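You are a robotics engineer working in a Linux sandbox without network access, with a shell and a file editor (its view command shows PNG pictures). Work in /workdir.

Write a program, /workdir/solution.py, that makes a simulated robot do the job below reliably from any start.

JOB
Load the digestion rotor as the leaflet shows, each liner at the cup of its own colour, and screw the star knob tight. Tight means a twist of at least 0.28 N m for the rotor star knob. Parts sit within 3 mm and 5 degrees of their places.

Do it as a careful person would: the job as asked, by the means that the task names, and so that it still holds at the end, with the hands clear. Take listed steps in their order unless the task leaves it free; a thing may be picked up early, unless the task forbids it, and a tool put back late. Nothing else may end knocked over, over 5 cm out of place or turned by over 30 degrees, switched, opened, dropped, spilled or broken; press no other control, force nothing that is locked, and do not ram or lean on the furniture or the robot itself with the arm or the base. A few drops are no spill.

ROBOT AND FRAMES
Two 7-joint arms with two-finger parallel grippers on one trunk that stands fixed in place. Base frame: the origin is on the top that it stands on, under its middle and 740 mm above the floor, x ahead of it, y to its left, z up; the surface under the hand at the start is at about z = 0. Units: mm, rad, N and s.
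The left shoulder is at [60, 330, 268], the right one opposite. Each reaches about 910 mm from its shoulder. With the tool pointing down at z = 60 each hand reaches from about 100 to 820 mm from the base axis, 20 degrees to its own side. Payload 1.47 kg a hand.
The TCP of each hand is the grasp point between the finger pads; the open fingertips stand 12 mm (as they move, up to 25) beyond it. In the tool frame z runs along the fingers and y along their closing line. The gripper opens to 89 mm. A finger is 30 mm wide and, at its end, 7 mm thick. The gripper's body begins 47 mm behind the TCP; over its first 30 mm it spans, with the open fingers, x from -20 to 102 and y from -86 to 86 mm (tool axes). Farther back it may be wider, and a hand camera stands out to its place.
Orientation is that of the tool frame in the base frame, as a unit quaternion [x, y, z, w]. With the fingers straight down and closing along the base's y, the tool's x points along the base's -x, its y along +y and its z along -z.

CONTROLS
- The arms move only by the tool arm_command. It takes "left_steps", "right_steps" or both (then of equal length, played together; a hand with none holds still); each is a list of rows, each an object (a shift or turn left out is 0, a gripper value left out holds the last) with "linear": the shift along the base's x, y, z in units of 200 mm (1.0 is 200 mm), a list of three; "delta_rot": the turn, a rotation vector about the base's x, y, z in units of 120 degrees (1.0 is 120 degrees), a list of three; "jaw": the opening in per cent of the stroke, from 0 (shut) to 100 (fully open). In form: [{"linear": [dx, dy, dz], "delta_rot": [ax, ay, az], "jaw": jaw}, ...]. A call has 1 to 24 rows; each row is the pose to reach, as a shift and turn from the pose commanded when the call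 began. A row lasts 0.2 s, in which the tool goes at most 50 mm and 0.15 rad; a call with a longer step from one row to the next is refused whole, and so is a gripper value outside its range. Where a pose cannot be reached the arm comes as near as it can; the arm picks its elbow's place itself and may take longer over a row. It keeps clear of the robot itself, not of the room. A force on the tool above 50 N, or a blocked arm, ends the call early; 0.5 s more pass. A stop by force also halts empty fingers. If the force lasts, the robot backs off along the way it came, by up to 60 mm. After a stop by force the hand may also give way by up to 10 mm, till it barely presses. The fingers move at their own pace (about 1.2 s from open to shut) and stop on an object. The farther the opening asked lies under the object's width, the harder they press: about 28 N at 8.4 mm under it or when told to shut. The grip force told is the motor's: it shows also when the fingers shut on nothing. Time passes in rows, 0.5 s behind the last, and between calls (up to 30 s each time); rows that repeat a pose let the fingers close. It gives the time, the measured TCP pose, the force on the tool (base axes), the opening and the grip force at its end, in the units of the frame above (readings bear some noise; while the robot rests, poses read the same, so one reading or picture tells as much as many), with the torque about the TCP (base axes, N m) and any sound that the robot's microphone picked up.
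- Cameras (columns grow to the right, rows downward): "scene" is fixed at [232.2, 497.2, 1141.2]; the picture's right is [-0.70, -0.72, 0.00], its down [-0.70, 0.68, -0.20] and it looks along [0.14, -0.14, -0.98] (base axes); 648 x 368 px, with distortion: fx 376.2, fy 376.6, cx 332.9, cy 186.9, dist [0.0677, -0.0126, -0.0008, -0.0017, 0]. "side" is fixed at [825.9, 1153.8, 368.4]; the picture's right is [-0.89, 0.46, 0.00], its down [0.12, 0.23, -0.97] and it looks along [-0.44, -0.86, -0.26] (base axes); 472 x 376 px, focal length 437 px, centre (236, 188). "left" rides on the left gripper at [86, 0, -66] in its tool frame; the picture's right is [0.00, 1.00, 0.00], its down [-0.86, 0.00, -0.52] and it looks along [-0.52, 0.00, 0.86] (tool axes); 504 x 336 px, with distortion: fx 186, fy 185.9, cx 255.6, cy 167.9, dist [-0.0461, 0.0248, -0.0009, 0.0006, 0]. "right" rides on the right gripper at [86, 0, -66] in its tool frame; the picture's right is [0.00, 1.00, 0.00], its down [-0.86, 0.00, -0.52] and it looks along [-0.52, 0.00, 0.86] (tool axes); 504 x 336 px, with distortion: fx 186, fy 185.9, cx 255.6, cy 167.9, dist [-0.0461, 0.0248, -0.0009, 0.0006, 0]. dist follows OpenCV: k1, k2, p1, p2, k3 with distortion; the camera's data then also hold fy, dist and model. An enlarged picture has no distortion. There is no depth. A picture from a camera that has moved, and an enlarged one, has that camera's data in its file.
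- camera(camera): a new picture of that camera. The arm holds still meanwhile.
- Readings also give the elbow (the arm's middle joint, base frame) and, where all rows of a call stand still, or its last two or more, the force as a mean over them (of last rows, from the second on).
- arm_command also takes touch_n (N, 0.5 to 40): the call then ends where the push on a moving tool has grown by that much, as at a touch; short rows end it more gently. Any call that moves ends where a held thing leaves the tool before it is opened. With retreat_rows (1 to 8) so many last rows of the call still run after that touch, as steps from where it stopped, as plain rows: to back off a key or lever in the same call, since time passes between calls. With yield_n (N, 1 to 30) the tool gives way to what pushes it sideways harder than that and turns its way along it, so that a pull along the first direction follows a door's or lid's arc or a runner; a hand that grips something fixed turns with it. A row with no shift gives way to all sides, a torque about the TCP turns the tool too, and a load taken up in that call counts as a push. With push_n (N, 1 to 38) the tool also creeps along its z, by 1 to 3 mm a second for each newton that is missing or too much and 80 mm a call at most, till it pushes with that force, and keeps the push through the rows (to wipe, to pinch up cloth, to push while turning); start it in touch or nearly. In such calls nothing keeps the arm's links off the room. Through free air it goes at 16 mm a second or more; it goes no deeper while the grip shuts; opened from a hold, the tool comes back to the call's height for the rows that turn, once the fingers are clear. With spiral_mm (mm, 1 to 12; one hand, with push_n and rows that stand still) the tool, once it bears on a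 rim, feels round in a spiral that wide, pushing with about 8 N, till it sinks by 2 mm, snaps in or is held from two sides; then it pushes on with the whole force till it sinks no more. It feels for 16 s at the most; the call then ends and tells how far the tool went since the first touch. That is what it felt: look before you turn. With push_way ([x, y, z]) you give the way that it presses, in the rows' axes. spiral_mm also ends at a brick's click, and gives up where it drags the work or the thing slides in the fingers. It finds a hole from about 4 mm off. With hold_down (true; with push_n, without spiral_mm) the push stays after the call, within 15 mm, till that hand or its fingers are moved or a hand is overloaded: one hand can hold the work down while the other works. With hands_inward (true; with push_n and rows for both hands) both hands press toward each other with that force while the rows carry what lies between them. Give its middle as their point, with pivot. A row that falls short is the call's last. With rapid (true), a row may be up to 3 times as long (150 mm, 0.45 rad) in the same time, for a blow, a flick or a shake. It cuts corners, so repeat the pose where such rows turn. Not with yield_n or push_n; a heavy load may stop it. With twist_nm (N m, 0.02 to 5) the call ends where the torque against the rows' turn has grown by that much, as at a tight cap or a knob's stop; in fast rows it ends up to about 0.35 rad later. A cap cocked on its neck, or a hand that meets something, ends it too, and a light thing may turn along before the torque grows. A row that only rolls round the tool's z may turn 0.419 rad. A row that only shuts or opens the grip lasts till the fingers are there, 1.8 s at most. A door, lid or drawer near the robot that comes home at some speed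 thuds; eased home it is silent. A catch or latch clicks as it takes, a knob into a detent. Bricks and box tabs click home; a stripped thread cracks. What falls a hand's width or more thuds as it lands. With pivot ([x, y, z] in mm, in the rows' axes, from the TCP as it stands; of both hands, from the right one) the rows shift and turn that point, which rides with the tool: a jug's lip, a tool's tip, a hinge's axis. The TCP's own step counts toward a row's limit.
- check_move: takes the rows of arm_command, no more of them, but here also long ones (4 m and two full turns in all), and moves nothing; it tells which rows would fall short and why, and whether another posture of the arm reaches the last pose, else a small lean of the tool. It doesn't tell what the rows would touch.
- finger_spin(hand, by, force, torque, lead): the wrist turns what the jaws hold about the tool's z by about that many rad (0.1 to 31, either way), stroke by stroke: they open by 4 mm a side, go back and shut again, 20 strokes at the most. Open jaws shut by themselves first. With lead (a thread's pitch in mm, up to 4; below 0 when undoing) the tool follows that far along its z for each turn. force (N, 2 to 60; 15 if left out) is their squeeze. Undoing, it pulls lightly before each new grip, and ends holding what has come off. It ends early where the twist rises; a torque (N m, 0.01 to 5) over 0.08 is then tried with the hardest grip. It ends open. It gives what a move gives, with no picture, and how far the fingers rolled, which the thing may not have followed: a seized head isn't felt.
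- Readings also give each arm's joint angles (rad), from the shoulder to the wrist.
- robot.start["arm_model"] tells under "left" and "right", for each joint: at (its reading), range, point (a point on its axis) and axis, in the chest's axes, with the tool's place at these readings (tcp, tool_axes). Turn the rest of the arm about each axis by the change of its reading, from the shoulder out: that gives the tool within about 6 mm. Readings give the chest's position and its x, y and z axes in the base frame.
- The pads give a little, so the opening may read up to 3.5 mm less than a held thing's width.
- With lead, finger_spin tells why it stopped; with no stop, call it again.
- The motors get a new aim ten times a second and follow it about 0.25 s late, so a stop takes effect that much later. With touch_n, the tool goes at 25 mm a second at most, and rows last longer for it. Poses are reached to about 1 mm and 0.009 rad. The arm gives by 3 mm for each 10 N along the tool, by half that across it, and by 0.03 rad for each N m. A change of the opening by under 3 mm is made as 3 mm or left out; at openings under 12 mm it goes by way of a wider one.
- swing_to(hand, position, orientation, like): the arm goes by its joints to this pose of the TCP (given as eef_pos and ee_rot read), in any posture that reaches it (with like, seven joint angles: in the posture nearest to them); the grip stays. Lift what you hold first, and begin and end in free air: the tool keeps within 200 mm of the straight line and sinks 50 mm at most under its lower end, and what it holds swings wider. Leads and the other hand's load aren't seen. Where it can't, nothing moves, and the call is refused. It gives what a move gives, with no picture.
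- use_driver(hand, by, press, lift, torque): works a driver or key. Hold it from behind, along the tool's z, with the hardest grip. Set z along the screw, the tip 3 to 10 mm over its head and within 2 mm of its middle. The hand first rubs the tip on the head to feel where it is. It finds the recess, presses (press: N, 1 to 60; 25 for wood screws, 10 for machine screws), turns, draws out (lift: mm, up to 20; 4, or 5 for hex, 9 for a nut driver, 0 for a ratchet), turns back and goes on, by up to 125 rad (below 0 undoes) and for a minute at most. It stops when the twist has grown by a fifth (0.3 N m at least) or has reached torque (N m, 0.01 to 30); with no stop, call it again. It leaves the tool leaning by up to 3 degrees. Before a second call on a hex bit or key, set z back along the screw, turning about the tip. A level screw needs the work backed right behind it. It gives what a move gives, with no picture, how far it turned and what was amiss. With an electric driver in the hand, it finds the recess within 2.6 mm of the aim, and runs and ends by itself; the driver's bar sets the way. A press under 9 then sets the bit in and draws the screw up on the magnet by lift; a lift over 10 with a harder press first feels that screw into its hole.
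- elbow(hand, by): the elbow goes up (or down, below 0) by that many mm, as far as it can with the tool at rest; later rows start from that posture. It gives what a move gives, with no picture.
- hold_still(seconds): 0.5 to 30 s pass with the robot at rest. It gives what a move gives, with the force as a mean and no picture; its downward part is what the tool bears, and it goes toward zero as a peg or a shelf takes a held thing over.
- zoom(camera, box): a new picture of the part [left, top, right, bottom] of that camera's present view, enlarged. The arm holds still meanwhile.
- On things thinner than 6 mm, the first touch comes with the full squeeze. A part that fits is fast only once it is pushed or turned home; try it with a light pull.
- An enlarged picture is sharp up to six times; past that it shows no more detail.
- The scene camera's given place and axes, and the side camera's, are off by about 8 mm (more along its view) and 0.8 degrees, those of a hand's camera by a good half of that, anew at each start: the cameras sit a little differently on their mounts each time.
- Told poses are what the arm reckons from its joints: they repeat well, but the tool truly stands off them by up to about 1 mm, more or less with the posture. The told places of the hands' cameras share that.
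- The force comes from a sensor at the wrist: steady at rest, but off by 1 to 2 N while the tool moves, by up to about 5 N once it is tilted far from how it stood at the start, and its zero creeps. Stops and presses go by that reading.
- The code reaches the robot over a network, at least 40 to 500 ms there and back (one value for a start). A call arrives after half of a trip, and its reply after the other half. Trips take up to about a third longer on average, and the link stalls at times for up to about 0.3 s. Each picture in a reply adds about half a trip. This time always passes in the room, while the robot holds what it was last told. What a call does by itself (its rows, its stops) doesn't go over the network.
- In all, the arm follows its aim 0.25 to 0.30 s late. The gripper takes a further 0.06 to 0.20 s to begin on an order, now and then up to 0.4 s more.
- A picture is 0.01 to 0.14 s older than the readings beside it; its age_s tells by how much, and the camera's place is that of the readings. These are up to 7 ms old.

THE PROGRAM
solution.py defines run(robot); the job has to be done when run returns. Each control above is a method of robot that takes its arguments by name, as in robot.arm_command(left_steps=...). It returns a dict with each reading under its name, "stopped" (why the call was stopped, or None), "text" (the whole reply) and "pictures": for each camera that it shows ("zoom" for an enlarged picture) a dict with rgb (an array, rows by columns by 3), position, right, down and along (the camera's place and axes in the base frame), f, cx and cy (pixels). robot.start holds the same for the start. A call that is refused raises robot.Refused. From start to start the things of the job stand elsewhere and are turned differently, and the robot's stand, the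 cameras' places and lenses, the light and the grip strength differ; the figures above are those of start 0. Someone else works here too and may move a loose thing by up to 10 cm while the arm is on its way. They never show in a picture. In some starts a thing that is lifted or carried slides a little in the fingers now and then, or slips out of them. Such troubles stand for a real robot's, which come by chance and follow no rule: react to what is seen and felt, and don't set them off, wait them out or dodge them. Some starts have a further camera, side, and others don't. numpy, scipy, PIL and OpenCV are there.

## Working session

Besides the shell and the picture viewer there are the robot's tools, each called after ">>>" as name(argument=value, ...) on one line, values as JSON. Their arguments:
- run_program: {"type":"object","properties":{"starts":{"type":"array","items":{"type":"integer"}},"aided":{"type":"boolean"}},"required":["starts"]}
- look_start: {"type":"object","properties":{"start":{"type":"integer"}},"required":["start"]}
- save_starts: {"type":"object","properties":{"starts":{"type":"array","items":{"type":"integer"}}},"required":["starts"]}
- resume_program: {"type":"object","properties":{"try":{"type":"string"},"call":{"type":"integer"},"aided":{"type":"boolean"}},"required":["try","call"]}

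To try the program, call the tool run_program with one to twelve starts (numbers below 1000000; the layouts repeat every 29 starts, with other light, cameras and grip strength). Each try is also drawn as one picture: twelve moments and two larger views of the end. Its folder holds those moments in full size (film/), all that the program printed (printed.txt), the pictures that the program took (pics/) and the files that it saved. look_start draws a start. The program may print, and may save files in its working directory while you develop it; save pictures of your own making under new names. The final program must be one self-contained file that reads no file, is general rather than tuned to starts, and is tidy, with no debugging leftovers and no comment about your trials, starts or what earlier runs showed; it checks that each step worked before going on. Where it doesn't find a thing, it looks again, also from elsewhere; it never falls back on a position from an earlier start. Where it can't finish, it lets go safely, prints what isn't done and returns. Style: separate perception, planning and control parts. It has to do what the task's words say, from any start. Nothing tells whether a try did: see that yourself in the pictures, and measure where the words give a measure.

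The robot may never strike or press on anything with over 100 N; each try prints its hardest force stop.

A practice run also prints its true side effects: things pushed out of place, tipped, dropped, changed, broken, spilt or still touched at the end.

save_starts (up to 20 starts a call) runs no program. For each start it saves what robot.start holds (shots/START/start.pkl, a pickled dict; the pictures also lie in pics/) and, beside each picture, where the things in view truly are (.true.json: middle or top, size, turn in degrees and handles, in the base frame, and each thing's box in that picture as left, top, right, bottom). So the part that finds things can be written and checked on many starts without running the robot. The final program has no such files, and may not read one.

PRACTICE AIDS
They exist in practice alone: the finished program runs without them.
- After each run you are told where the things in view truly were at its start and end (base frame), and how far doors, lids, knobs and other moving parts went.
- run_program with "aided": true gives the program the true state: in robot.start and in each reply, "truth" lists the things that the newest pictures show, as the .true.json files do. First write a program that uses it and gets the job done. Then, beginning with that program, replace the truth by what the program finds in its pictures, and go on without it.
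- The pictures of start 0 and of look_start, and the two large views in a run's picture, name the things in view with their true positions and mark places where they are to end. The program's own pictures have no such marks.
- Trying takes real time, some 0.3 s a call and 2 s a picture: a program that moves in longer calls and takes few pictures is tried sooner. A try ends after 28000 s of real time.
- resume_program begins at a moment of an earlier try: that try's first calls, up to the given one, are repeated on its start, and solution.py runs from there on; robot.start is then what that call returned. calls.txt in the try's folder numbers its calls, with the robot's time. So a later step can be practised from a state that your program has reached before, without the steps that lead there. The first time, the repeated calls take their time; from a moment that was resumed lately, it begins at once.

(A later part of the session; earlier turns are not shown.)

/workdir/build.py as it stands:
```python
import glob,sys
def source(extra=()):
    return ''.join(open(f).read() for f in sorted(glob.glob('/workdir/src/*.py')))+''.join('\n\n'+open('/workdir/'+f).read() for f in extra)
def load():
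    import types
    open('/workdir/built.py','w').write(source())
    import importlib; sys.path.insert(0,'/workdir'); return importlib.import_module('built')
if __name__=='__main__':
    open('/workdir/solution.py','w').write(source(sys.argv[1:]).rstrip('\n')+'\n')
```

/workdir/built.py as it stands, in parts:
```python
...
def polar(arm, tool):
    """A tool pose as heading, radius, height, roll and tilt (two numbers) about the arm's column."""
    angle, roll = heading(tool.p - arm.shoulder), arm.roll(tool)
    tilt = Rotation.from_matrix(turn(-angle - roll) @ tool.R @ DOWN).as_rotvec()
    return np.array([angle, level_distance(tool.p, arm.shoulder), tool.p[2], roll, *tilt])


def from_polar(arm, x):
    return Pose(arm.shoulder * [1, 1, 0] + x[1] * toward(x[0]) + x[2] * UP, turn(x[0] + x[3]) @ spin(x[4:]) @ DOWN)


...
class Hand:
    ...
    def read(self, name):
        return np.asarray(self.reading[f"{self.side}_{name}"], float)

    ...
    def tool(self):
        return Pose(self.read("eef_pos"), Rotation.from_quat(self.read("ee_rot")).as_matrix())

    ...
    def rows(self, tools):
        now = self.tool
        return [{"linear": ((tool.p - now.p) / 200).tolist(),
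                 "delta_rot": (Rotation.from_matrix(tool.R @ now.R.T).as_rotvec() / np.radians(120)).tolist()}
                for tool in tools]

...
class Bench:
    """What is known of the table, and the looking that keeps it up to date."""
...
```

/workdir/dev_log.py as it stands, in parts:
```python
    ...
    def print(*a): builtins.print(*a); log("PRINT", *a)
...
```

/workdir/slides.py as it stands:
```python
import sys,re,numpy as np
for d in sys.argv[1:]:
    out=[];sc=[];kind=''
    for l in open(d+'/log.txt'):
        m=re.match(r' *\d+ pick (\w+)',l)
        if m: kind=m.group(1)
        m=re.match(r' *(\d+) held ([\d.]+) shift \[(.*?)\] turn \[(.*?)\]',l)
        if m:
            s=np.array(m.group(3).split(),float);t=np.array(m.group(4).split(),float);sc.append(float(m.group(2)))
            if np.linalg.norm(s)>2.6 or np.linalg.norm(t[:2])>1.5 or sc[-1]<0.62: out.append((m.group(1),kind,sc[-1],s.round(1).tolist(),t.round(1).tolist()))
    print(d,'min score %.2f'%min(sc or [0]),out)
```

>>> run_program(starts=[5,6,20,26,27,18])

```text
start 5: the program ran to its end; ended at 211 s after 143 calls; force stops 0; side effects: none; picture: runs/015_start5/film.png
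truly, at the start (base frame, mm): digestion rotor middle [273.0, 273.0, 84.0], turned -37.0 degrees; pressure sleeve middle [444.0, 191.0, 42.0], turned -41.0 degrees; red banded liner middle [299.0, -135.0, 52.0], turned 17.0 degrees; liner lid middle [495.0, 394.0, 14.0], turned 142.0 degrees; pressure sleeve middle [394.0, 420.0, 42.0], turned -157.0 degrees; yellow banded liner middle [230.0, 16.0, 52.0], turned -136.0 degrees; liner lid middle [414.0, 100.0, 14.0], turned 135.0 degrees; pressure sleeve middle [476.0, 303.0, 42.0], turned -126.0 degrees; green banded liner middle [341.0, 24.0, 52.0], turned 2.0 degrees; liner lid middle [366.0, 147.0, 14.0], turned -35.0 degrees; pressure sleeve middle [736.0, 240.0, 42.0], turned 134.0 degrees; blue banded liner middle [182.0, -25.0, 52.0], turned 49.0 degrees; liner lid middle [117.0, 193.0, 14.0], turned -104.0 degrees; rotor clamping cross middle [760.0, 418.0, 15.0], turned 116.0 degrees; rotor star knob middle [162.0, -134.0, 11.0], turned 6.0 degrees; leaflet middle [547.0, 14.0, 133.0], turned -137.0 degrees
truly, at the end (base frame, mm): digestion rotor middle [273.0, 273.0, 84.0], turned -37.0 degrees; pressure sleeve middle [329.0, 281.0, 56.0], turned -27.0 degrees; red banded liner middle [299.0, -135.0, 52.0], turned 17.0 degrees; liner lid middle [495.0, 394.0, 14.0], turned 142.0 degrees; pressure sleeve middle [459.0, 246.0, 42.0], turned 179.0 degrees; yellow banded liner middle [230.0, 16.0, 52.0], turned -136.0 degrees; liner lid middle [414.0, 100.0, 14.0], turned 135.0 degrees; pressure sleeve middle [266.0, 329.0, 56.0], turned -23.0 degrees; green banded liner middle [341.0, 24.0, 52.0], turned 2.0 degrees; liner lid middle [366.0, 147.0, 14.0], turned -35.0 degrees; pressure sleeve middle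 [736.0, 240.0, 42.0], turned 134.0 degrees; blue banded liner middle [182.0, -25.0, 52.0], turned 49.0 degrees; liner lid middle [117.0, 193.0, 14.0], turned -104.0 degrees; rotor clamping cross middle [760.0, 418.0, 15.0], turned 116.0 degrees; rotor star knob middle [162.0, -134.0, 11.0], turned 6.0 degrees; leaflet middle [547.0, 14.0, 133.0], turned -137.0 degrees
Not done: the rotor could not be measured
real 130 s, cpu 23 s, calls 143

start 6: the program ran to its end; ended at 452 s after 255 calls; force stops 0; side effects: none; picture: runs/015_start6/film.png
truly, at the start (base frame, mm): digestion rotor middle [333.0, 281.0, 84.0], turned -4.0 degrees; pressure sleeve middle [94.0, 245.0, 42.0], turned 168.0 degrees; red banded liner middle [402.0, 52.0, 52.0], turned -44.0 degrees; liner lid middle [201.0, 568.0, 14.0], turned 46.0 degrees; pressure sleeve middle [166.0, 312.0, 42.0], turned -7.0 degrees; yellow banded liner middle [337.0, 112.0, 52.0], turned -136.0 degrees; liner lid middle [163.0, 227.0, 14.0], turned 8.0 degrees; pressure sleeve middle [258.0, 460.0, 42.0], turned -120.0 degrees; green banded liner middle [405.0, 137.0, 52.0], turned -53.0 degrees; liner lid middle [71.0, 154.0, 14.0], turned 60.0 degrees; pressure sleeve middle [510.0, 554.0, 42.0], turned -63.0 degrees; blue banded liner middle [268.0, 60.0, 52.0], turned -174.0 degrees; liner lid middle [457.0, -62.0, 14.0], turned 103.0 degrees; rotor clamping cross middle [248.0, 680.0, 15.0], turned -89.0 degrees; rotor star knob middle [230.0, -28.0, 11.0], turned -87.0 degrees; weighing paper box middle [628.0, -320.0, 25.0], turned -84.0 degrees
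truly, at the end (base frame, mm): digestion rotor middle [333.0, 281.0, 84.0], turned -4.0 degrees; pressure sleeve middle [370.0, 238.0, 56.0], turned -145.0 degrees; red banded liner middle [391.0, 163.0, 16.0], turned 147.0 degrees; liner lid middle [201.0, 568.0, 14.0], turned 46.0 degrees; pressure sleeve middle [291.0, 244.0, 56.0], turned -131.0 degrees; yellow banded liner middle [337.0, 112.0, 52.0], turned -136.0 degrees; liner lid middle [163.0, 227.0, 14.0], turned 8.0 degrees; pressure sleeve middle [296.0, 324.0, 56.0], turned -9.0 degrees; green banded liner middle [376.0, 318.0, 66.0], turned -36.0 degrees; pressure sleeve middle [376.0, 318.0, 56.0], turned -59.0 degrees; blue banded liner middle [296.0, 324.0, 66.0], turned -15.0 degrees; liner lid middle [457.0, -62.0, 14.0], turned 103.0 degrees; rotor clamping cross middle [248.0, 680.0, 15.0], turned -89.0 degrees; rotor star knob middle [230.0, -28.0, 11.0], turned -87.0 degrees
sleeve at the green cup: a move was stopped: stopped in row 5 (left hand): the held thing left the tool; the commanded pose is now the measured one
liner at the red cup: a move was stopped: stopped in row 8 (left hand): the held thing left the tool; the commanded pose is now the measured one
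Not done: no part was found for the liner at the red cup
real 246 s, cpu 30 s, calls 255

start 20: the program ran to its end; ended at 755 s after 439 calls; force stops 0; side effects: none; picture: runs/015_start20/film.png
truly, at the start (base frame, mm): digestion rotor middle [332.0, 178.0, 84.0], turned -131.0 degrees; pressure sleeve middle [593.0, 343.0, 42.0], turned 132.0 degrees; red banded liner middle [217.0, 3.0, 52.0], turned -104.0 degrees; liner lid middle [268.0, 341.0, 14.0], turned 117.0 degrees; pressure sleeve middle [461.0, 281.0, 42.0], turned -51.0 degrees; yellow banded liner middle [161.0, 296.0, 52.0], turned -97.0 degrees; liner lid middle [562.0, 425.0, 14.0], turned 167.0 degrees; pressure sleeve middle [376.0, 363.0, 42.0], turned 58.0 degrees; green banded liner middle [231.0, 83.0, 52.0], turned 172.0 degrees; liner lid middle [170.0, 148.0, 14.0], turned 52.0 degrees; pressure sleeve middle [514.0, 497.0, 42.0], turned 142.0 degrees; blue banded liner middle [169.0, 35.0, 52.0], turned -36.0 degrees; liner lid middle [101.0, 203.0, 14.0], turned -165.0 degrees; rotor clamping cross middle [711.0, 440.0, 15.0], turned -67.0 degrees; rotor star knob middle [60.0, 71.0, 11.0], turned -167.0 degrees; leaflet middle [604.0, 44.0, 133.0], turned -138.0 degrees
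truly, at the end (base frame, mm): digestion rotor middle [332.0, 178.0, 84.0], turned -131.0 degrees; pressure sleeve middle [389.0, 182.0, 56.0], turned 149.0 degrees; red banded liner middle [330.0, 234.0, 66.0], turned 34.0 degrees; liner lid middle [329.0, 234.0, 124.0], turned 138.0 degrees; pressure sleeve middle [336.0, 122.0, 56.0], turned -120.0 degrees; yellow banded liner middle [276.0, 175.0, 66.0], turned 121.0 degrees; liner lid middle [389.0, 181.0, 124.0], turned 131.0 degrees; pressure sleeve middle [330.0, 234.0, 56.0], turned 146.0 degrees; green banded liner middle [336.0, 121.0, 66.0], turned 177.0 degrees; liner lid middle [276.0, 175.0, 124.0], turned 3.0 degrees; pressure sleeve middle [276.0, 175.0, 56.0], turned -39.0 degrees; blue banded liner middle [389.0, 181.0, 66.0], turned 2.0 degrees; liner lid middle [336.0, 121.0, 124.0], turned -139.0 degrees; rotor clamping cross middle [332.0, 178.0, 138.0], turned -131.0 degrees; rotor star knob middle [332.0, 178.0, 164.0], turned -84.0 degrees; leaflet middle [604.0, 44.0, 133.0], turned -138.0 degrees
sleeve at the green cup: the part did not meet its seat
knob tightened to 0.46 N m
real 491 s, cpu 38 s, calls 439

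start 26: the program ran to its end; ended at 430 s after 256 calls; force stops 0; side effects: none; picture: runs/015_start26/film.png
truly, at the start (base frame, mm): digestion rotor middle [347.0, 205.0, 84.0], turned -138.0 degrees; pressure sleeve middle [417.0, 359.0, 42.0], turned 106.0 degrees; red banded liner middle [281.0, 8.0, 52.0], turned 160.0 degrees; liner lid middle [417.0, 61.0, 14.0], turned -7.0 degrees; pressure sleeve middle [606.0, 304.0, 42.0], turned 138.0 degrees; yellow banded liner middle [226.0, 106.0, 52.0], turned -30.0 degrees; liner lid middle [374.0, 572.0, 14.0], turned 148.0 degrees; pressure sleeve middle [482.0, 466.0, 42.0], turned -90.0 degrees; green banded liner middle [328.0, -35.0, 52.0], turned -136.0 degrees; liner lid middle [499.0, 272.0, 14.0], turned -93.0 degrees; pressure sleeve middle [183.0, 338.0, 42.0], turned 82.0 degrees; blue banded liner middle [144.0, 52.0, 52.0], turned 30.0 degrees; liner lid middle [129.0, -21.0, 14.0], turned 157.0 degrees; rotor clamping cross middle [618.0, 451.0, 15.0], turned 46.0 degrees; rotor star knob middle [65.0, -58.0, 11.0], turned -27.0 degrees; leaflet middle [544.0, -19.0, 133.0], turned -134.0 degrees
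truly, at the end (base frame, mm): digestion rotor middle [347.0, 205.0, 84.0], turned -138.0 degrees; pressure sleeve middle [344.0, 149.0, 56.0], turned 40.0 degrees; red banded liner middle [351.0, 261.0, 66.0], turned -83.0 degrees; liner lid middle [417.0, 61.0, 14.0], turned -7.0 degrees; pressure sleeve middle [291.0, 209.0, 56.0], turned -21.0 degrees; yellow banded liner middle [291.0, 209.0, 66.0], turned -148.0 degrees; liner lid middle [374.0, 572.0, 14.0], turned 148.0 degrees; pressure sleeve middle [350.0, 261.0, 56.0], turned -22.0 degrees; green banded liner middle [266.0, 25.0, 16.0], turned -84.0 degrees; liner lid middle [499.0, 272.0, 14.0], turned -93.0 degrees; pressure sleeve middle [404.0, 202.0, 56.0], turned 59.0 degrees; blue banded liner middle [144.0, 52.0, 52.0], turned 30.0 degrees; liner lid middle [129.0, -21.0, 14.0], turned 157.0 degrees; rotor clamping cross middle [618.0, 451.0, 15.0], turned 46.0 degrees; rotor star knob middle [65.0, -58.0, 11.0], turned -27.0 degrees
sleeve at the green cup: the part did not meet its seat
liner at the green cup: a move was stopped: stopped in row 5 (left hand): the held thing left the tool; the commanded pose is now the measured one
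Not done: no part was found for the liner at the green cup
real 252 s, cpu 32 s, calls 256

start 27: the program ran to its end; ended at 350 s after 215 calls; force stops 0; side effects: dr liner red is still touched; picture: runs/015_start27/film.png
truly, at the start (base frame, mm): digestion rotor middle [258.0, 253.0, 84.0], turned -42.0 degrees; pressure sleeve middle [475.0, 236.0, 42.0], turned -29.0 degrees; red banded liner middle [205.0, -140.0, 52.0], turned -137.0 degrees; liner lid middle [282.0, 81.0, 14.0], turned -112.0 degrees; pressure sleeve middle [451.0, 405.0, 42.0], turned 83.0 degrees; yellow banded liner middle [180.0, 106.0, 52.0], turned 103.0 degrees; liner lid middle [367.0, 159.0, 14.0], turned -73.0 degrees; pressure sleeve middle [587.0, 252.0, 42.0], turned -141.0 degrees; green banded liner middle [314.0, 14.0, 52.0], turned -71.0 degrees; liner lid middle [458.0, 311.0, 14.0], turned 124.0 degrees; pressure sleeve middle [611.0, 354.0, 42.0], turned -98.0 degrees; blue banded liner middle [62.0, 128.0, 52.0], turned 32.0 degrees; liner lid middle [445.0, 144.0, 14.0], turned -45.0 degrees; rotor clamping cross middle [554.0, 476.0, 15.0], turned 56.0 degrees; rotor star knob middle [207.0, -59.0, 11.0], turned 123.0 degrees; leaflet middle [550.0, -21.0, 133.0], turned -136.0 degrees
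truly, at the end (base frame, mm): digestion rotor middle [258.0, 253.0, 84.0], turned -42.0 degrees; pressure sleeve middle [202.0, 249.0, 56.0], turned -5.0 degrees; red banded liner middle [188.0, 187.0, 234.0], turned 18.0 degrees; liner lid middle [282.0, 81.0, 14.0], turned -112.0 degrees; pressure sleeve middle [315.0, 256.0, 56.0], turned 69.0 degrees; yellow banded liner middle [180.0, 106.0, 52.0], turned 103.0 degrees; liner lid middle [367.0, 159.0, 14.0], turned -73.0 degrees; pressure sleeve middle [262.0, 197.0, 56.0], turned 150.0 degrees; green banded liner middle [315.0, 256.0, 66.0], turned -28.0 degrees; liner lid middle [458.0, 311.0, 14.0], turned 124.0 degrees; pressure sleeve middle [256.0, 309.0, 56.0], turned -57.0 degrees; blue banded liner middle [256.0, 309.0, 66.0], turned 174.0 degrees; liner lid middle [445.0, 144.0, 14.0], turned -45.0 degrees; rotor clamping cross middle [554.0, 476.0, 15.0], turned 56.0 degrees; rotor star knob middle [207.0, -59.0, 11.0], turned 123.0 degrees
sleeve at the blue cup: the part stopped 22 mm short of its seat
liner at the red cup: the hand fell short of its goal
liner at the red cup: the hand fell short of its goal
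liner at the red cup: the robot refused a move: row 1 steps farther than a row can; nothing moved
liner at the red cup: the hand fell short of its goal
liner at the red cup: the robot refused a move: row 1 steps farther than a row can; nothing moved
liner at the red cup: the robot refused a move: row 1 steps farther than a row can; nothing moved
liner at the red cup: the hand fell short of its goal
Not done: 7 tries at one step failed
real 210 s, cpu 26 s, calls 215

start 18: the program ran to its end; ended at 434 s after 248 calls; force stops 0; side effects: none; picture: runs/015_start18/film.png
truly, at the start (base frame, mm): digestion rotor middle [382.0, 139.0, 84.0], turned -37.0 degrees; pressure sleeve middle [224.0, 283.0, 42.0], turned 58.0 degrees; red banded liner middle [272.0, -83.0, 52.0], turned -160.0 degrees; liner lid middle [356.0, 366.0, 14.0], turned -7.0 degrees; pressure sleeve middle [562.0, 229.0, 42.0], turned 75.0 degrees; yellow banded liner middle [235.0, 200.0, 52.0], turned 23.0 degrees; liner lid middle [473.0, 259.0, 14.0], turned -88.0 degrees; pressure sleeve middle [487.0, 626.0, 42.0], turned -175.0 degrees; green banded liner middle [269.0, -8.0, 52.0], turned 144.0 degrees; liner lid middle [153.0, 221.0, 14.0], turned -77.0 degrees; pressure sleeve middle [614.0, 368.0, 42.0], turned 51.0 degrees; blue banded liner middle [166.0, 66.0, 52.0], turned -108.0 degrees; liner lid middle [206.0, -136.0, 14.0], turned -53.0 degrees; rotor clamping cross middle [477.0, 425.0, 15.0], turned 162.0 degrees; rotor star knob middle [108.0, 131.0, 11.0], turned -105.0 degrees; leaflet middle [544.0, -25.0, 133.0], turned -136.0 degrees
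truly, at the end (base frame, mm): digestion rotor middle [382.0, 139.0, 84.0], turned -37.0 degrees; pressure sleeve middle [390.0, 83.0, 56.0], turned 25.0 degrees; red banded liner middle [272.0, -83.0, 52.0], turned -160.0 degrees; liner lid middle [356.0, 366.0, 14.0], turned -7.0 degrees; pressure sleeve middle [374.0, 195.0, 56.0], turned 168.0 degrees; yellow banded liner middle [234.0, 261.0, 16.0], turned 0.0 degrees; liner lid middle [473.0, 259.0, 14.0], turned -88.0 degrees; pressure sleeve middle [327.0, 131.0, 56.0], turned -14.0 degrees; green banded liner middle [438.0, 147.0, 66.0], turned -168.0 degrees; liner lid middle [153.0, 221.0, 14.0], turned -77.0 degrees; pressure sleeve middle [438.0, 147.0, 56.0], turned 61.0 degrees; blue banded liner middle [149.0, 126.0, 16.0], turned 23.0 degrees; liner lid middle [206.0, -136.0, 14.0], turned -53.0 degrees; rotor clamping cross middle [477.0, 425.0, 15.0], turned 162.0 degrees; rotor star knob middle [107.0, 131.0, 11.0], turned -104.0 degrees
liner at the blue cup: a move was stopped: stopped in row 9 (left hand): the held thing left the tool; the commanded pose is now the measured one
Not done: no part was found for the liner at the blue cup
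real 241 s, cpu 34 s, calls 248
```

```bash
cd /workdir; for s in 6 26 18; do echo == $s; grep -B4 -A6 -E "left the tool" runs/015_start$s/log.txt | grep -vE " pic |choice|PRINT" | cut -c1-170; done; python3 slides.py runs/015_*
```

```text
== 6
 47     [call 47 elbow] None 
 48 pick sleeve None [258.3  460.53   0.  ] moved [0.47 0.   0.06] 0.92 [  0.58 237.37  83.66  -0.02   0.     0.     0.  ]
 52 gripped 39.10 24.5 [ 0.3  -0.23 -0.16] [-0.1 -0.5  0. ]
 53 put sleeve at the green cup 15.77 [ -0.04 314.54  97.5    0.81  -0.    -0.01  -0.  ]
 54     [call 54 arm_command] stopped in row 5 (left hand): the held thing left the tool; the commanded pose is now the measured one 
 54 lost at [357.  357.7 253.3] 30.00
 58 hint sleeve [319.72 410.3 ] 0.91 0.96 None True True
 61 pick sleeve None [509.61 554.74   0.  ] moved [0.09 0.42 0.09] 0.92 [  0.46 502.61  83.66   0.03   0.     0.     0.  ]
 65 gripped 39.90 25.5 [-0.11  0.16  0.54] [-0.1 -0.3  0.5]
--
173   seated liner at the blue cup [ 0.18  0.56 -0.1 ] 0.11
177 pick liner red [400.74  52.54   0.  ] moved [-1.19  0.21  0.  ] 0.82 [ -0.68 439.28 111.38   0.01   0.     0.     0.  ]
181 gripped 31.50 24.8 [0.56 0.26 0.22] [-0.1 -0.5  0.5]
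182     [call 182 arm_command] stopped in row 8 (left hand): the held thing left the tool; the commanded pose is now the measured one 
182 lost at [400.5  52.7 232.2] 22.00
190 hint liner [280.39 430.67] 0.38 0.18 None False True
195 hint liner [423.39 -34.83] 0.47 0.52 None False True
201     [call 201 elbow] None 
204     [call 204 elbow] None 
== 26
177 pick liner green [329.15 -35.96   0.  ] moved [-0.31 -0.39  0.  ] 0.77 [ -0.94 454.21 111.38  -0.05   0.     0.    -0.  ]
181 gripped 31.70 23.9 [-0.55 -0.44  0.52] [-0.1  0.2  0.1]
182 put liner at the green cup 16.22 [ -0.57 337.96 125.96  -0.52  -0.    -0.    -0.  ]
183     [call 183 arm_command] stopped in row 5 (left hand): the held thing left the tool; the commanded pose is now the measured one 
183 lost at [350.4  98.1 275.8] 21.60
191 hint liner [207.08  38.99] 0.41 0.17 None True True
194 hint liner [  42.08 -263.51] 0.38 0.08 None True True
199 hint liner [  37.58 -241.01] 0.38 0.17 None False True
202 hint liner [ 134.08 -323.01] 0.52 0.14 None True True
== 18
152     [call 152 elbow] None 
153 pick liner blue [165.01  66.69   0.  ] moved [0.06 0.21 0.  ] 0.83 [ -1.19 283.57 111.38  -0.02   0.     0.    -0.  ]
157 gripped 31.80 26.1 [ 0.09  0.71 -0.08] [ 0.8 -0.8 -0.1]
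158 put liner at the blue cup 14.63 [ -0.41 341.23 125.     1.58  -0.    -0.01  -0.  ]
159     [call 159 arm_command] stopped in row 9 (left hand): the held thing left the tool; the commanded pose is now the measured one 
159 lost at [271.2 101.9 261.8] 21.70
162 gone liner [234.46 200.61   0.  ] 0.16
164     [call 164 elbow] None 
171     [call 171 elbow] None 
174     [call 174 elbow] None 
runs/015_start18 min score 0.61 [('65', 'sleeve', 0.61, [2.5, 0.4, -16.8], [0.3, 2.6, -0.3]), ('67', 'sleeve', 0.88, [-0.9, -0.5, -3.5], [-0.2, -2.9, 4.2]), ('123', 'sleeve', 0.84, [-0.4, 1.4, -13.0], [0.3, 0.2, -2.4])]
runs/015_start20 min score 0.65 [('86', 'sleeve', 0.65, [-2.3, -0.3, -3.4], [0.3, -0.7, -0.2]), ('88', 'sleeve', 0.91, [0.6, -0.2, 2.9], [-0.1, 0.8, -5.4]), ('104', 'sleeve', 0.75, [-1.2, 1.1, -5.8], [0.3, 0.2, 2.1]), ('156', 'sleeve', 0.82, [-0.4, -0.8, -2.8], [-0.4, 0.2, 3.4])]
runs/015_start26 min score 0.66 [('76', 'sleeve', 0.77, [-2.6, -0.3, 0.2], [0.2, 0.1, 4.4])]
runs/015_start27 min score 0.76 []
runs/015_start5 min score 0.75 []
runs/015_start6 min score 0.76 []
```

```bash
cd /workdir; grep -E "sight rotor|calibration|choice" runs/015_start5/log.txt | cut -c1-150 | tail -14; echo; grep -B8 -E "PRINT.*(meet|short of its seat)" runs/015_start2[067]/log.txt | grep -E "held|measure|off|down|put" | cut -d- -f2- | cut -c1-170; echo; grep -A14 -E "pick liner red" runs/015_start27/log.txt | cut -c1-170; grep calibration runs/015_start2[07]/log.txt | cut -c1-170
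```

```text
  5 sight rotor 0.90 [274.64 271.55  -1.39] 0.13
  7 sight rotor 0.94 [270.59 270.28  -1.09] 0.13
 10 sight rotor 0.93 [268.73 274.39  -1.51] 0.13
 13 sight rotor 0.89 [272.32 276.49  -1.16] 0.13
 13 calibration left [10.62 -5.07 -2.76] [-0.14  1.98 -1.26] 0.15 [0.90 0.94 0.93 0.89]
 63 choice left 16.53 True
 82 choice left 11.92 True
101 choice left -3.06 False
115 choice right 5.78 True

145 held 0.81 shift [0.57 0.3  0.08] turn [ 0.06 -0.01 -7.32] gap 39.10
145 measure rotor 0.86 shift [0.35 0.05 0.2 ] top [0.35 0.05 0.2 ] tilt 0.00
145   off [ 0.25 -0.3  57.23] 0.13 [ 0.42 -0.32  0.22  2.58  0.1   0.88 -0.81]
149   down False short -0.57 [ 0.72 -0.2  -0.57] [-1.8  0.9  4.4] 39.10
 95 measure rotor 0.88 shift [-0.18 -0.33 -0.16] top [-0.18 -0.33 -0.16] tilt 0.00
 97 held 0.71 shift [-0.23 -0.1  -0.57] turn [ 0.07 -0.2   7.43] gap 39.20
 97 measure rotor 0.79 shift [-0.44  0.34 -0.28] top [-0.44  0.34 -0.28] tilt 0.00
 97   off [ 1.22  0.07 56.33] 0.32 [ 0.29 -0.36  0.28  2.62  0.12  0.87 -1.13]
100   down False short -0.57 [-0.27 -0.09 -0.57] [-0.5  1.   2.8] 39.20
 74 measure rotor 0.70 shift [ 0.53  3.17 -0.32] top [ 0.53  3.17 -0.32] tilt 0.00
 74   off [-3.75 -2.85 58.42] 0.28 [ 0.19 -0.96 -0.27  2.95 -0.06  1.2   1.23]
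 79   down True short 22.11 [-0.07  0.2  22.11] [-0.5  0.1  0.3] 39.30

193 pick liner red [ 205.56 -140.21    0.  ] moved [-1.43  1.19  0.  ] 0.79 [  0.92 239.24 111.38  -0.03   0.     0.     0.  ]
197 gripped 31.90 25.6 [-0.46 -0.09  0.32] [ 0.1  0.1 -0.2]
198 put liner at the red cup 13.26 [  1.33 597.12 125.69   2.27  -0.    -0.    -0.  ]
200 PRINT liner at the red cup: the hand fell short of its goal
201 put liner at the red cup 10.96 [  1.33 597.03 125.69   2.    -0.    -0.    -0.  ]
202 PRINT liner at the red cup: the hand fell short of its goal
203 put liner at the red cup 8.96 [  1.33 596.72 125.69  -0.62  -0.    -0.    -0.  ]
205 PRINT liner at the red cup: the robot refused a move: row 1 steps farther than a row can; nothing moved
206 put liner at the red cup 6.99 [  1.33 596.81 125.69  -0.88  -0.    -0.    -0.  ]
207 PRINT liner at the red cup: the hand fell short of its goal
208 put liner at the red cup 6.99 [  1.33 597.18 125.69  -1.92  -0.    -0.    -0.  ]
210 PRINT liner at the red cup: the robot refused a move: row 1 steps farther than a row can; nothing moved
211 put liner at the red cup 5.81 [  1.33 597.09 125.69  -1.66  -0.    -0.    -0.  ]
213 PRINT liner at the red cup: the robot refused a move: row 1 steps farther than a row can; nothing moved
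214 put liner at the red cup 5.26 [  1.33 597.12 125.69   2.27  -0.    -0.    -0.  ]
runs/015_start20/log.txt: 11 calibration left [-1.93 -2.68 -2.23] [1.18 6.17 1.31] 0.14 [0.89 0.93 0.93 0.93]
runs/015_start20/log.txt:346 calibration right [-7.77  2.56  0.1 ] [1.7  4.42 4.37] 0.16 [0.86 0.89 0.87 0.88]
runs/015_start27/log.txt: 12 calibration left [-0.16  5.71  2.12] [ 3.35 -3.74  0.41] 0.16 [0.92 0.92 0.91 0.91]
runs/015_start27/log.txt:104 calibration right [-0.63 -7.86 -3.96] [-0.59 -2.59 -2.05] 0.23 [0.86 0.87 0.86]
```

```bash
cd /workdir; sed -n 113,124p runs/015_start5/calls.txt | tr '\n' ';'; tail -3 runs/015_start5/log.txt | cut -c1-150; cat > dev_x.py <<'EOF'
import pickle
def revive(robot, n):
    """a Bench for a resumed try"""
    s = pickle.load(open('/workdir/shots/%d/start.pkl' % n, 'rb'))
    class R:
        Refused = robot.Refused
        start = s
        def __getattr__(self, k): return getattr(robot, k)
    b = Bench(R())
    for h in b.hands: h.reading = robot.start
    return b
EOF
cat > m5.py <<'EOF'
def run(robot):
    np.set_printoptions(precision=2, suppress=True, linewidth=200)
    b = revive(robot, 27); l, r = b.hands
    print(r.tool.p, polar(r.arm, r.tool), r.read('joint angles'), r.read('elbow'), l.tool.p, l.read('elbow'))
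    for z in (294, 250, 200, 130):
        for roll in (2.27, 1.5, -1.5, 0):
            goal = from_polar(r.arm, np.array([1.33, 597, z, roll, 0, 0, 0]))
            t = robot.check_move(right_steps=r.rows([goal]))['text']
            print(z, roll, t[:330].replace('\n', '|') if z == 294 and roll > 1 else t[:110].replace('\n', '|'))
EOF
python3 build.py dev_x.py m5.py
```

```text
113 173.4 s arm_command;114 174.7 s arm_command;115 176.7 s arm_command;116 183.8 s arm_command;117 188.6 s arm_command;118 190.2 s elbow;119 193.3 s arm_command;120 195.9 s arm_command;121 196.8 s arm_command;122 197.8 s arm_command;123 198.8 s arm_command;124 199.9 s arm_command;115 choice right 5.78 True
118     [call 118 elbow] None 
143 PRINT Not done: the rotor could not be measured
```

>>> resume_program(try="runs/015_start27", call=200)

```text
start 27: the program ran to its end; ended at 340 s after 16 calls; force stops 0; side effects: dr liner red is still touched; picture: runs/016_start27/film.png
truly, at the start (base frame, mm): digestion rotor middle [258.0, 253.0, 84.0], turned -42.0 degrees; pressure sleeve middle [475.0, 236.0, 42.0], turned -29.0 degrees; red banded liner middle [205.0, -140.0, 52.0], turned -137.0 degrees; liner lid middle [282.0, 81.0, 14.0], turned -112.0 degrees; pressure sleeve middle [451.0, 405.0, 42.0], turned 83.0 degrees; yellow banded liner middle [180.0, 106.0, 52.0], turned 103.0 degrees; liner lid middle [367.0, 159.0, 14.0], turned -73.0 degrees; pressure sleeve middle [587.0, 252.0, 42.0], turned -141.0 degrees; green banded liner middle [314.0, 14.0, 52.0], turned -71.0 degrees; liner lid middle [458.0, 311.0, 14.0], turned 124.0 degrees; pressure sleeve middle [611.0, 354.0, 42.0], turned -98.0 degrees; blue banded liner middle [62.0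, 128.0, 52.0], turned 32.0 degrees; liner lid middle [445.0, 144.0, 14.0], turned -45.0 degrees; rotor clamping cross middle [554.0, 476.0, 15.0], turned 56.0 degrees; rotor star knob middle [207.0, -59.0, 11.0], turned 123.0 degrees; leaflet middle [550.0, -21.0, 133.0], turned -136.0 degrees
truly, at the end (base frame, mm): digestion rotor middle [258.0, 253.0, 84.0], turned -42.0 degrees; pressure sleeve middle [202.0, 249.0, 56.0], turned -5.0 degrees; red banded liner middle [215.0, 217.0, 230.0], turned 5.0 degrees; liner lid middle [282.0, 81.0, 14.0], turned -112.0 degrees; pressure sleeve middle [315.0, 256.0, 56.0], turned 69.0 degrees; yellow banded liner middle [180.0, 106.0, 52.0], turned 103.0 degrees; liner lid middle [367.0, 159.0, 14.0], turned -73.0 degrees; pressure sleeve middle [262.0, 197.0, 56.0], turned 150.0 degrees; green banded liner middle [315.0, 256.0, 66.0], turned -28.0 degrees; liner lid middle [458.0, 311.0, 14.0], turned 124.0 degrees; pressure sleeve middle [256.0, 309.0, 56.0], turned -57.0 degrees; blue banded liner middle [256.0, 309.0, 66.0], turned 174.0 degrees; liner lid middle [445.0, 144.0, 14.0], turned -45.0 degrees; rotor clamping cross middle [554.0, 476.0, 15.0], turned 56.0 degrees; rotor star knob middle [207.0, -59.0, 11.0], turned 123.0 degrees
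[215.1 216.  288.9] [  1.29 567.63 288.9    2.08  -0.    -0.    -0.  ] [ 1.6   0.33 -0.38  1.46  0.13  1.37 -2.16] [  75.8 -187.9  529. ] [-249.7  443.1  550.3] [ 38. 272. 559.]
294 2.27 right hand would fall short: row 1 (row 1: the arm would meet the other arm; short by 37.0 mm and 0.209 rad; no clear posture reaches the last pose from here; it does with the tool turned by [0.175, 0.489, 0.0] rad about the base axes)
294 1.5 right hand would fall short: row 1 (row 1: the arm would meet the other arm; short by 36.0 mm and 0.524 rad; no clear posture reaches the last pose from here)
294 -1.5 right hand would fall short: row 1 (row 1: the arm would meet the other arm; short by 36.0 mm and 2.723 rad; n
294 0 right hand would fall short: row 1 (row 1: the arm would meet the other arm; short by 32.0 mm and 1.763 rad; n
250 2.27 right hand would fall short: row 1 (row 1: the arm would meet the other arm; short by 52.0 mm and 0.209 rad; n
250 1.5 right hand would fall short: row 1 (row 1: the arm would meet the other arm; short by 52.0 mm and 0.524 rad; n
250 -1.5 right hand would fall short: row 1 (row 1: the arm would meet the other arm; short by 53.0 mm and 2.723 rad; n
250 0 right hand would fall short: row 1 (row 1: the arm would meet the other arm; short by 46.0 mm and 1.763 rad; n
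200 2.27 right hand would fall short: row 1 (row 1: the arm would meet the other arm; short by 94.0 mm and 0.209 rad; n
200 1.5 right hand would fall short: row 1 (row 1: the arm would meet the other arm; short by 93.0 mm and 0.524 rad; n
200 -1.5 right hand would fall short: row 1 (row 1: the arm would meet the other arm; short by 95.0 mm and 2.705 rad; n
200 0 right hand would fall short: row 1 (row 1: the arm would meet the other arm; short by 83.0 mm and 1.763 rad; n
130 2.27 right hand would fall short: row 1 (row 1: the arm would meet the other arm; short by 158.0 mm and 0.227 rad; 
130 1.5 right hand would fall short: row 1 (row 1: the arm would meet the robot's body; short by 132.0 mm and 0.436 ra
130 -1.5 right hand would fall short: row 1 (row 1: the arm would meet the other arm; short by 157.0 mm and 2.635 rad; 
130 0 right hand would fall short: row 1 (row 1: the arm would meet the other arm; short by 141.0 mm and 1.763 rad;
```

```bash
cd /workdir && ls && wc -l src/*.py && cat build.py && cat dev_log.py
```

```text
build.py
built.py
d0.npy
dev_log.py
dev_x.py
devlib.py
explore_lib.py
fitdev.py
kin_test.py
m1.py
m2.py
m3.py
m4.py
m5.py
main.py
meas.py
pics
plot_layouts.py
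runs
sheet.py
shots
show.sh
slides.py
solution.py
src
src_bak1
start0
t_6.py
t_cal.py
t_col.py
t_cross.py
t_det.py
t_far.py
t_geo.py
t_plan.py
t_reach.py
t_seq.py
truth.py
view
  165 src/a_head.py
  211 src/b_perception.py
  311 src/c_outline.py
  339 src/e_planning.py
  216 src/g_control.py
  642 src/i_job.py
 1884 total
import glob,sys
def source(extra=()):
    return ''.join(open(f).read() for f in sorted(glob.glob('/workdir/src/*.py')))+''.join('\n\n'+open('/workdir/'+f).read() for f in extra)
def load():
    import types
    open('/workdir/built.py','w').write(source())
    import importlib; sys.path.insert(0,'/workdir'); return importlib.import_module('built')
if __name__=='__main__':
    open('/workdir/solution.py','w').write(source(sys.argv[1:]).rstrip('\n')+'\n')
np.set_printoptions(precision=2, suppress=True, linewidth=200)
_N = [0]
_LOG = []
def _fmt(a):
    if isinstance(a, (float, np.floating)): return "%.2f" % a
    if isinstance(a, (list, tuple)): return "[" + " ".join(map(_fmt, a)) + "]"
    return str(a)
def log(*args):
    with open("log.txt", "a") as f: f.write(" ".join(map(_fmt, args)) + "\n")
def debug_picture(pic, ts, others, name):
    im = cv2.resize(np.ascontiguousarray(pic.rgb[..., ::-1]), None, fx=1.5, fy=1.5)
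    for t in ts:
        P, _ = outline(pic, t, others)
        for u in (pic.project(t.pose.place(P)) + .5) * 1.5 - .5:
            cv2.circle(im, (int(u[0] * 8), int(u[1] * 8)), 5, (255, 0, 255), -1, cv2.LINE_AA, 3)
    _N[0] += 1
    cv2.imwrite("d%03d_%s.jpg" % (_N[0], name), im)
    log("   pic", _N[0])
_run = run
def run(robot):
    import pickle, time, builtins
    count = [0]
    class Spy:
        Refused = robot.Refused
        start = robot.start
        def __getattr__(self, name):
            def call(**k):
                count[0] += 1
                r = getattr(robot, name)(**k)
                if r.get("stopped") or name in ("finger_spin", "elbow"): log("    [call %d %s] %s" % (count[0], name, r.get("stopped")), r["text"][:300].replace("\n", " | ") if name == "finger_spin" else "")
                return r
            return call
    global log, print
    _log = log
    def log(*a): _log("%3d" % count[0], *a)
    def print(*a): builtins.print(*a); log("PRINT", *a)
    t0 = time.time(); c0 = time.process_time()
    try: _run(Spy())
    finally: builtins.print("real %.0f s, cpu %.0f s, calls %d" % (time.time() - t0, time.process_time() - c0, count[0]))
```

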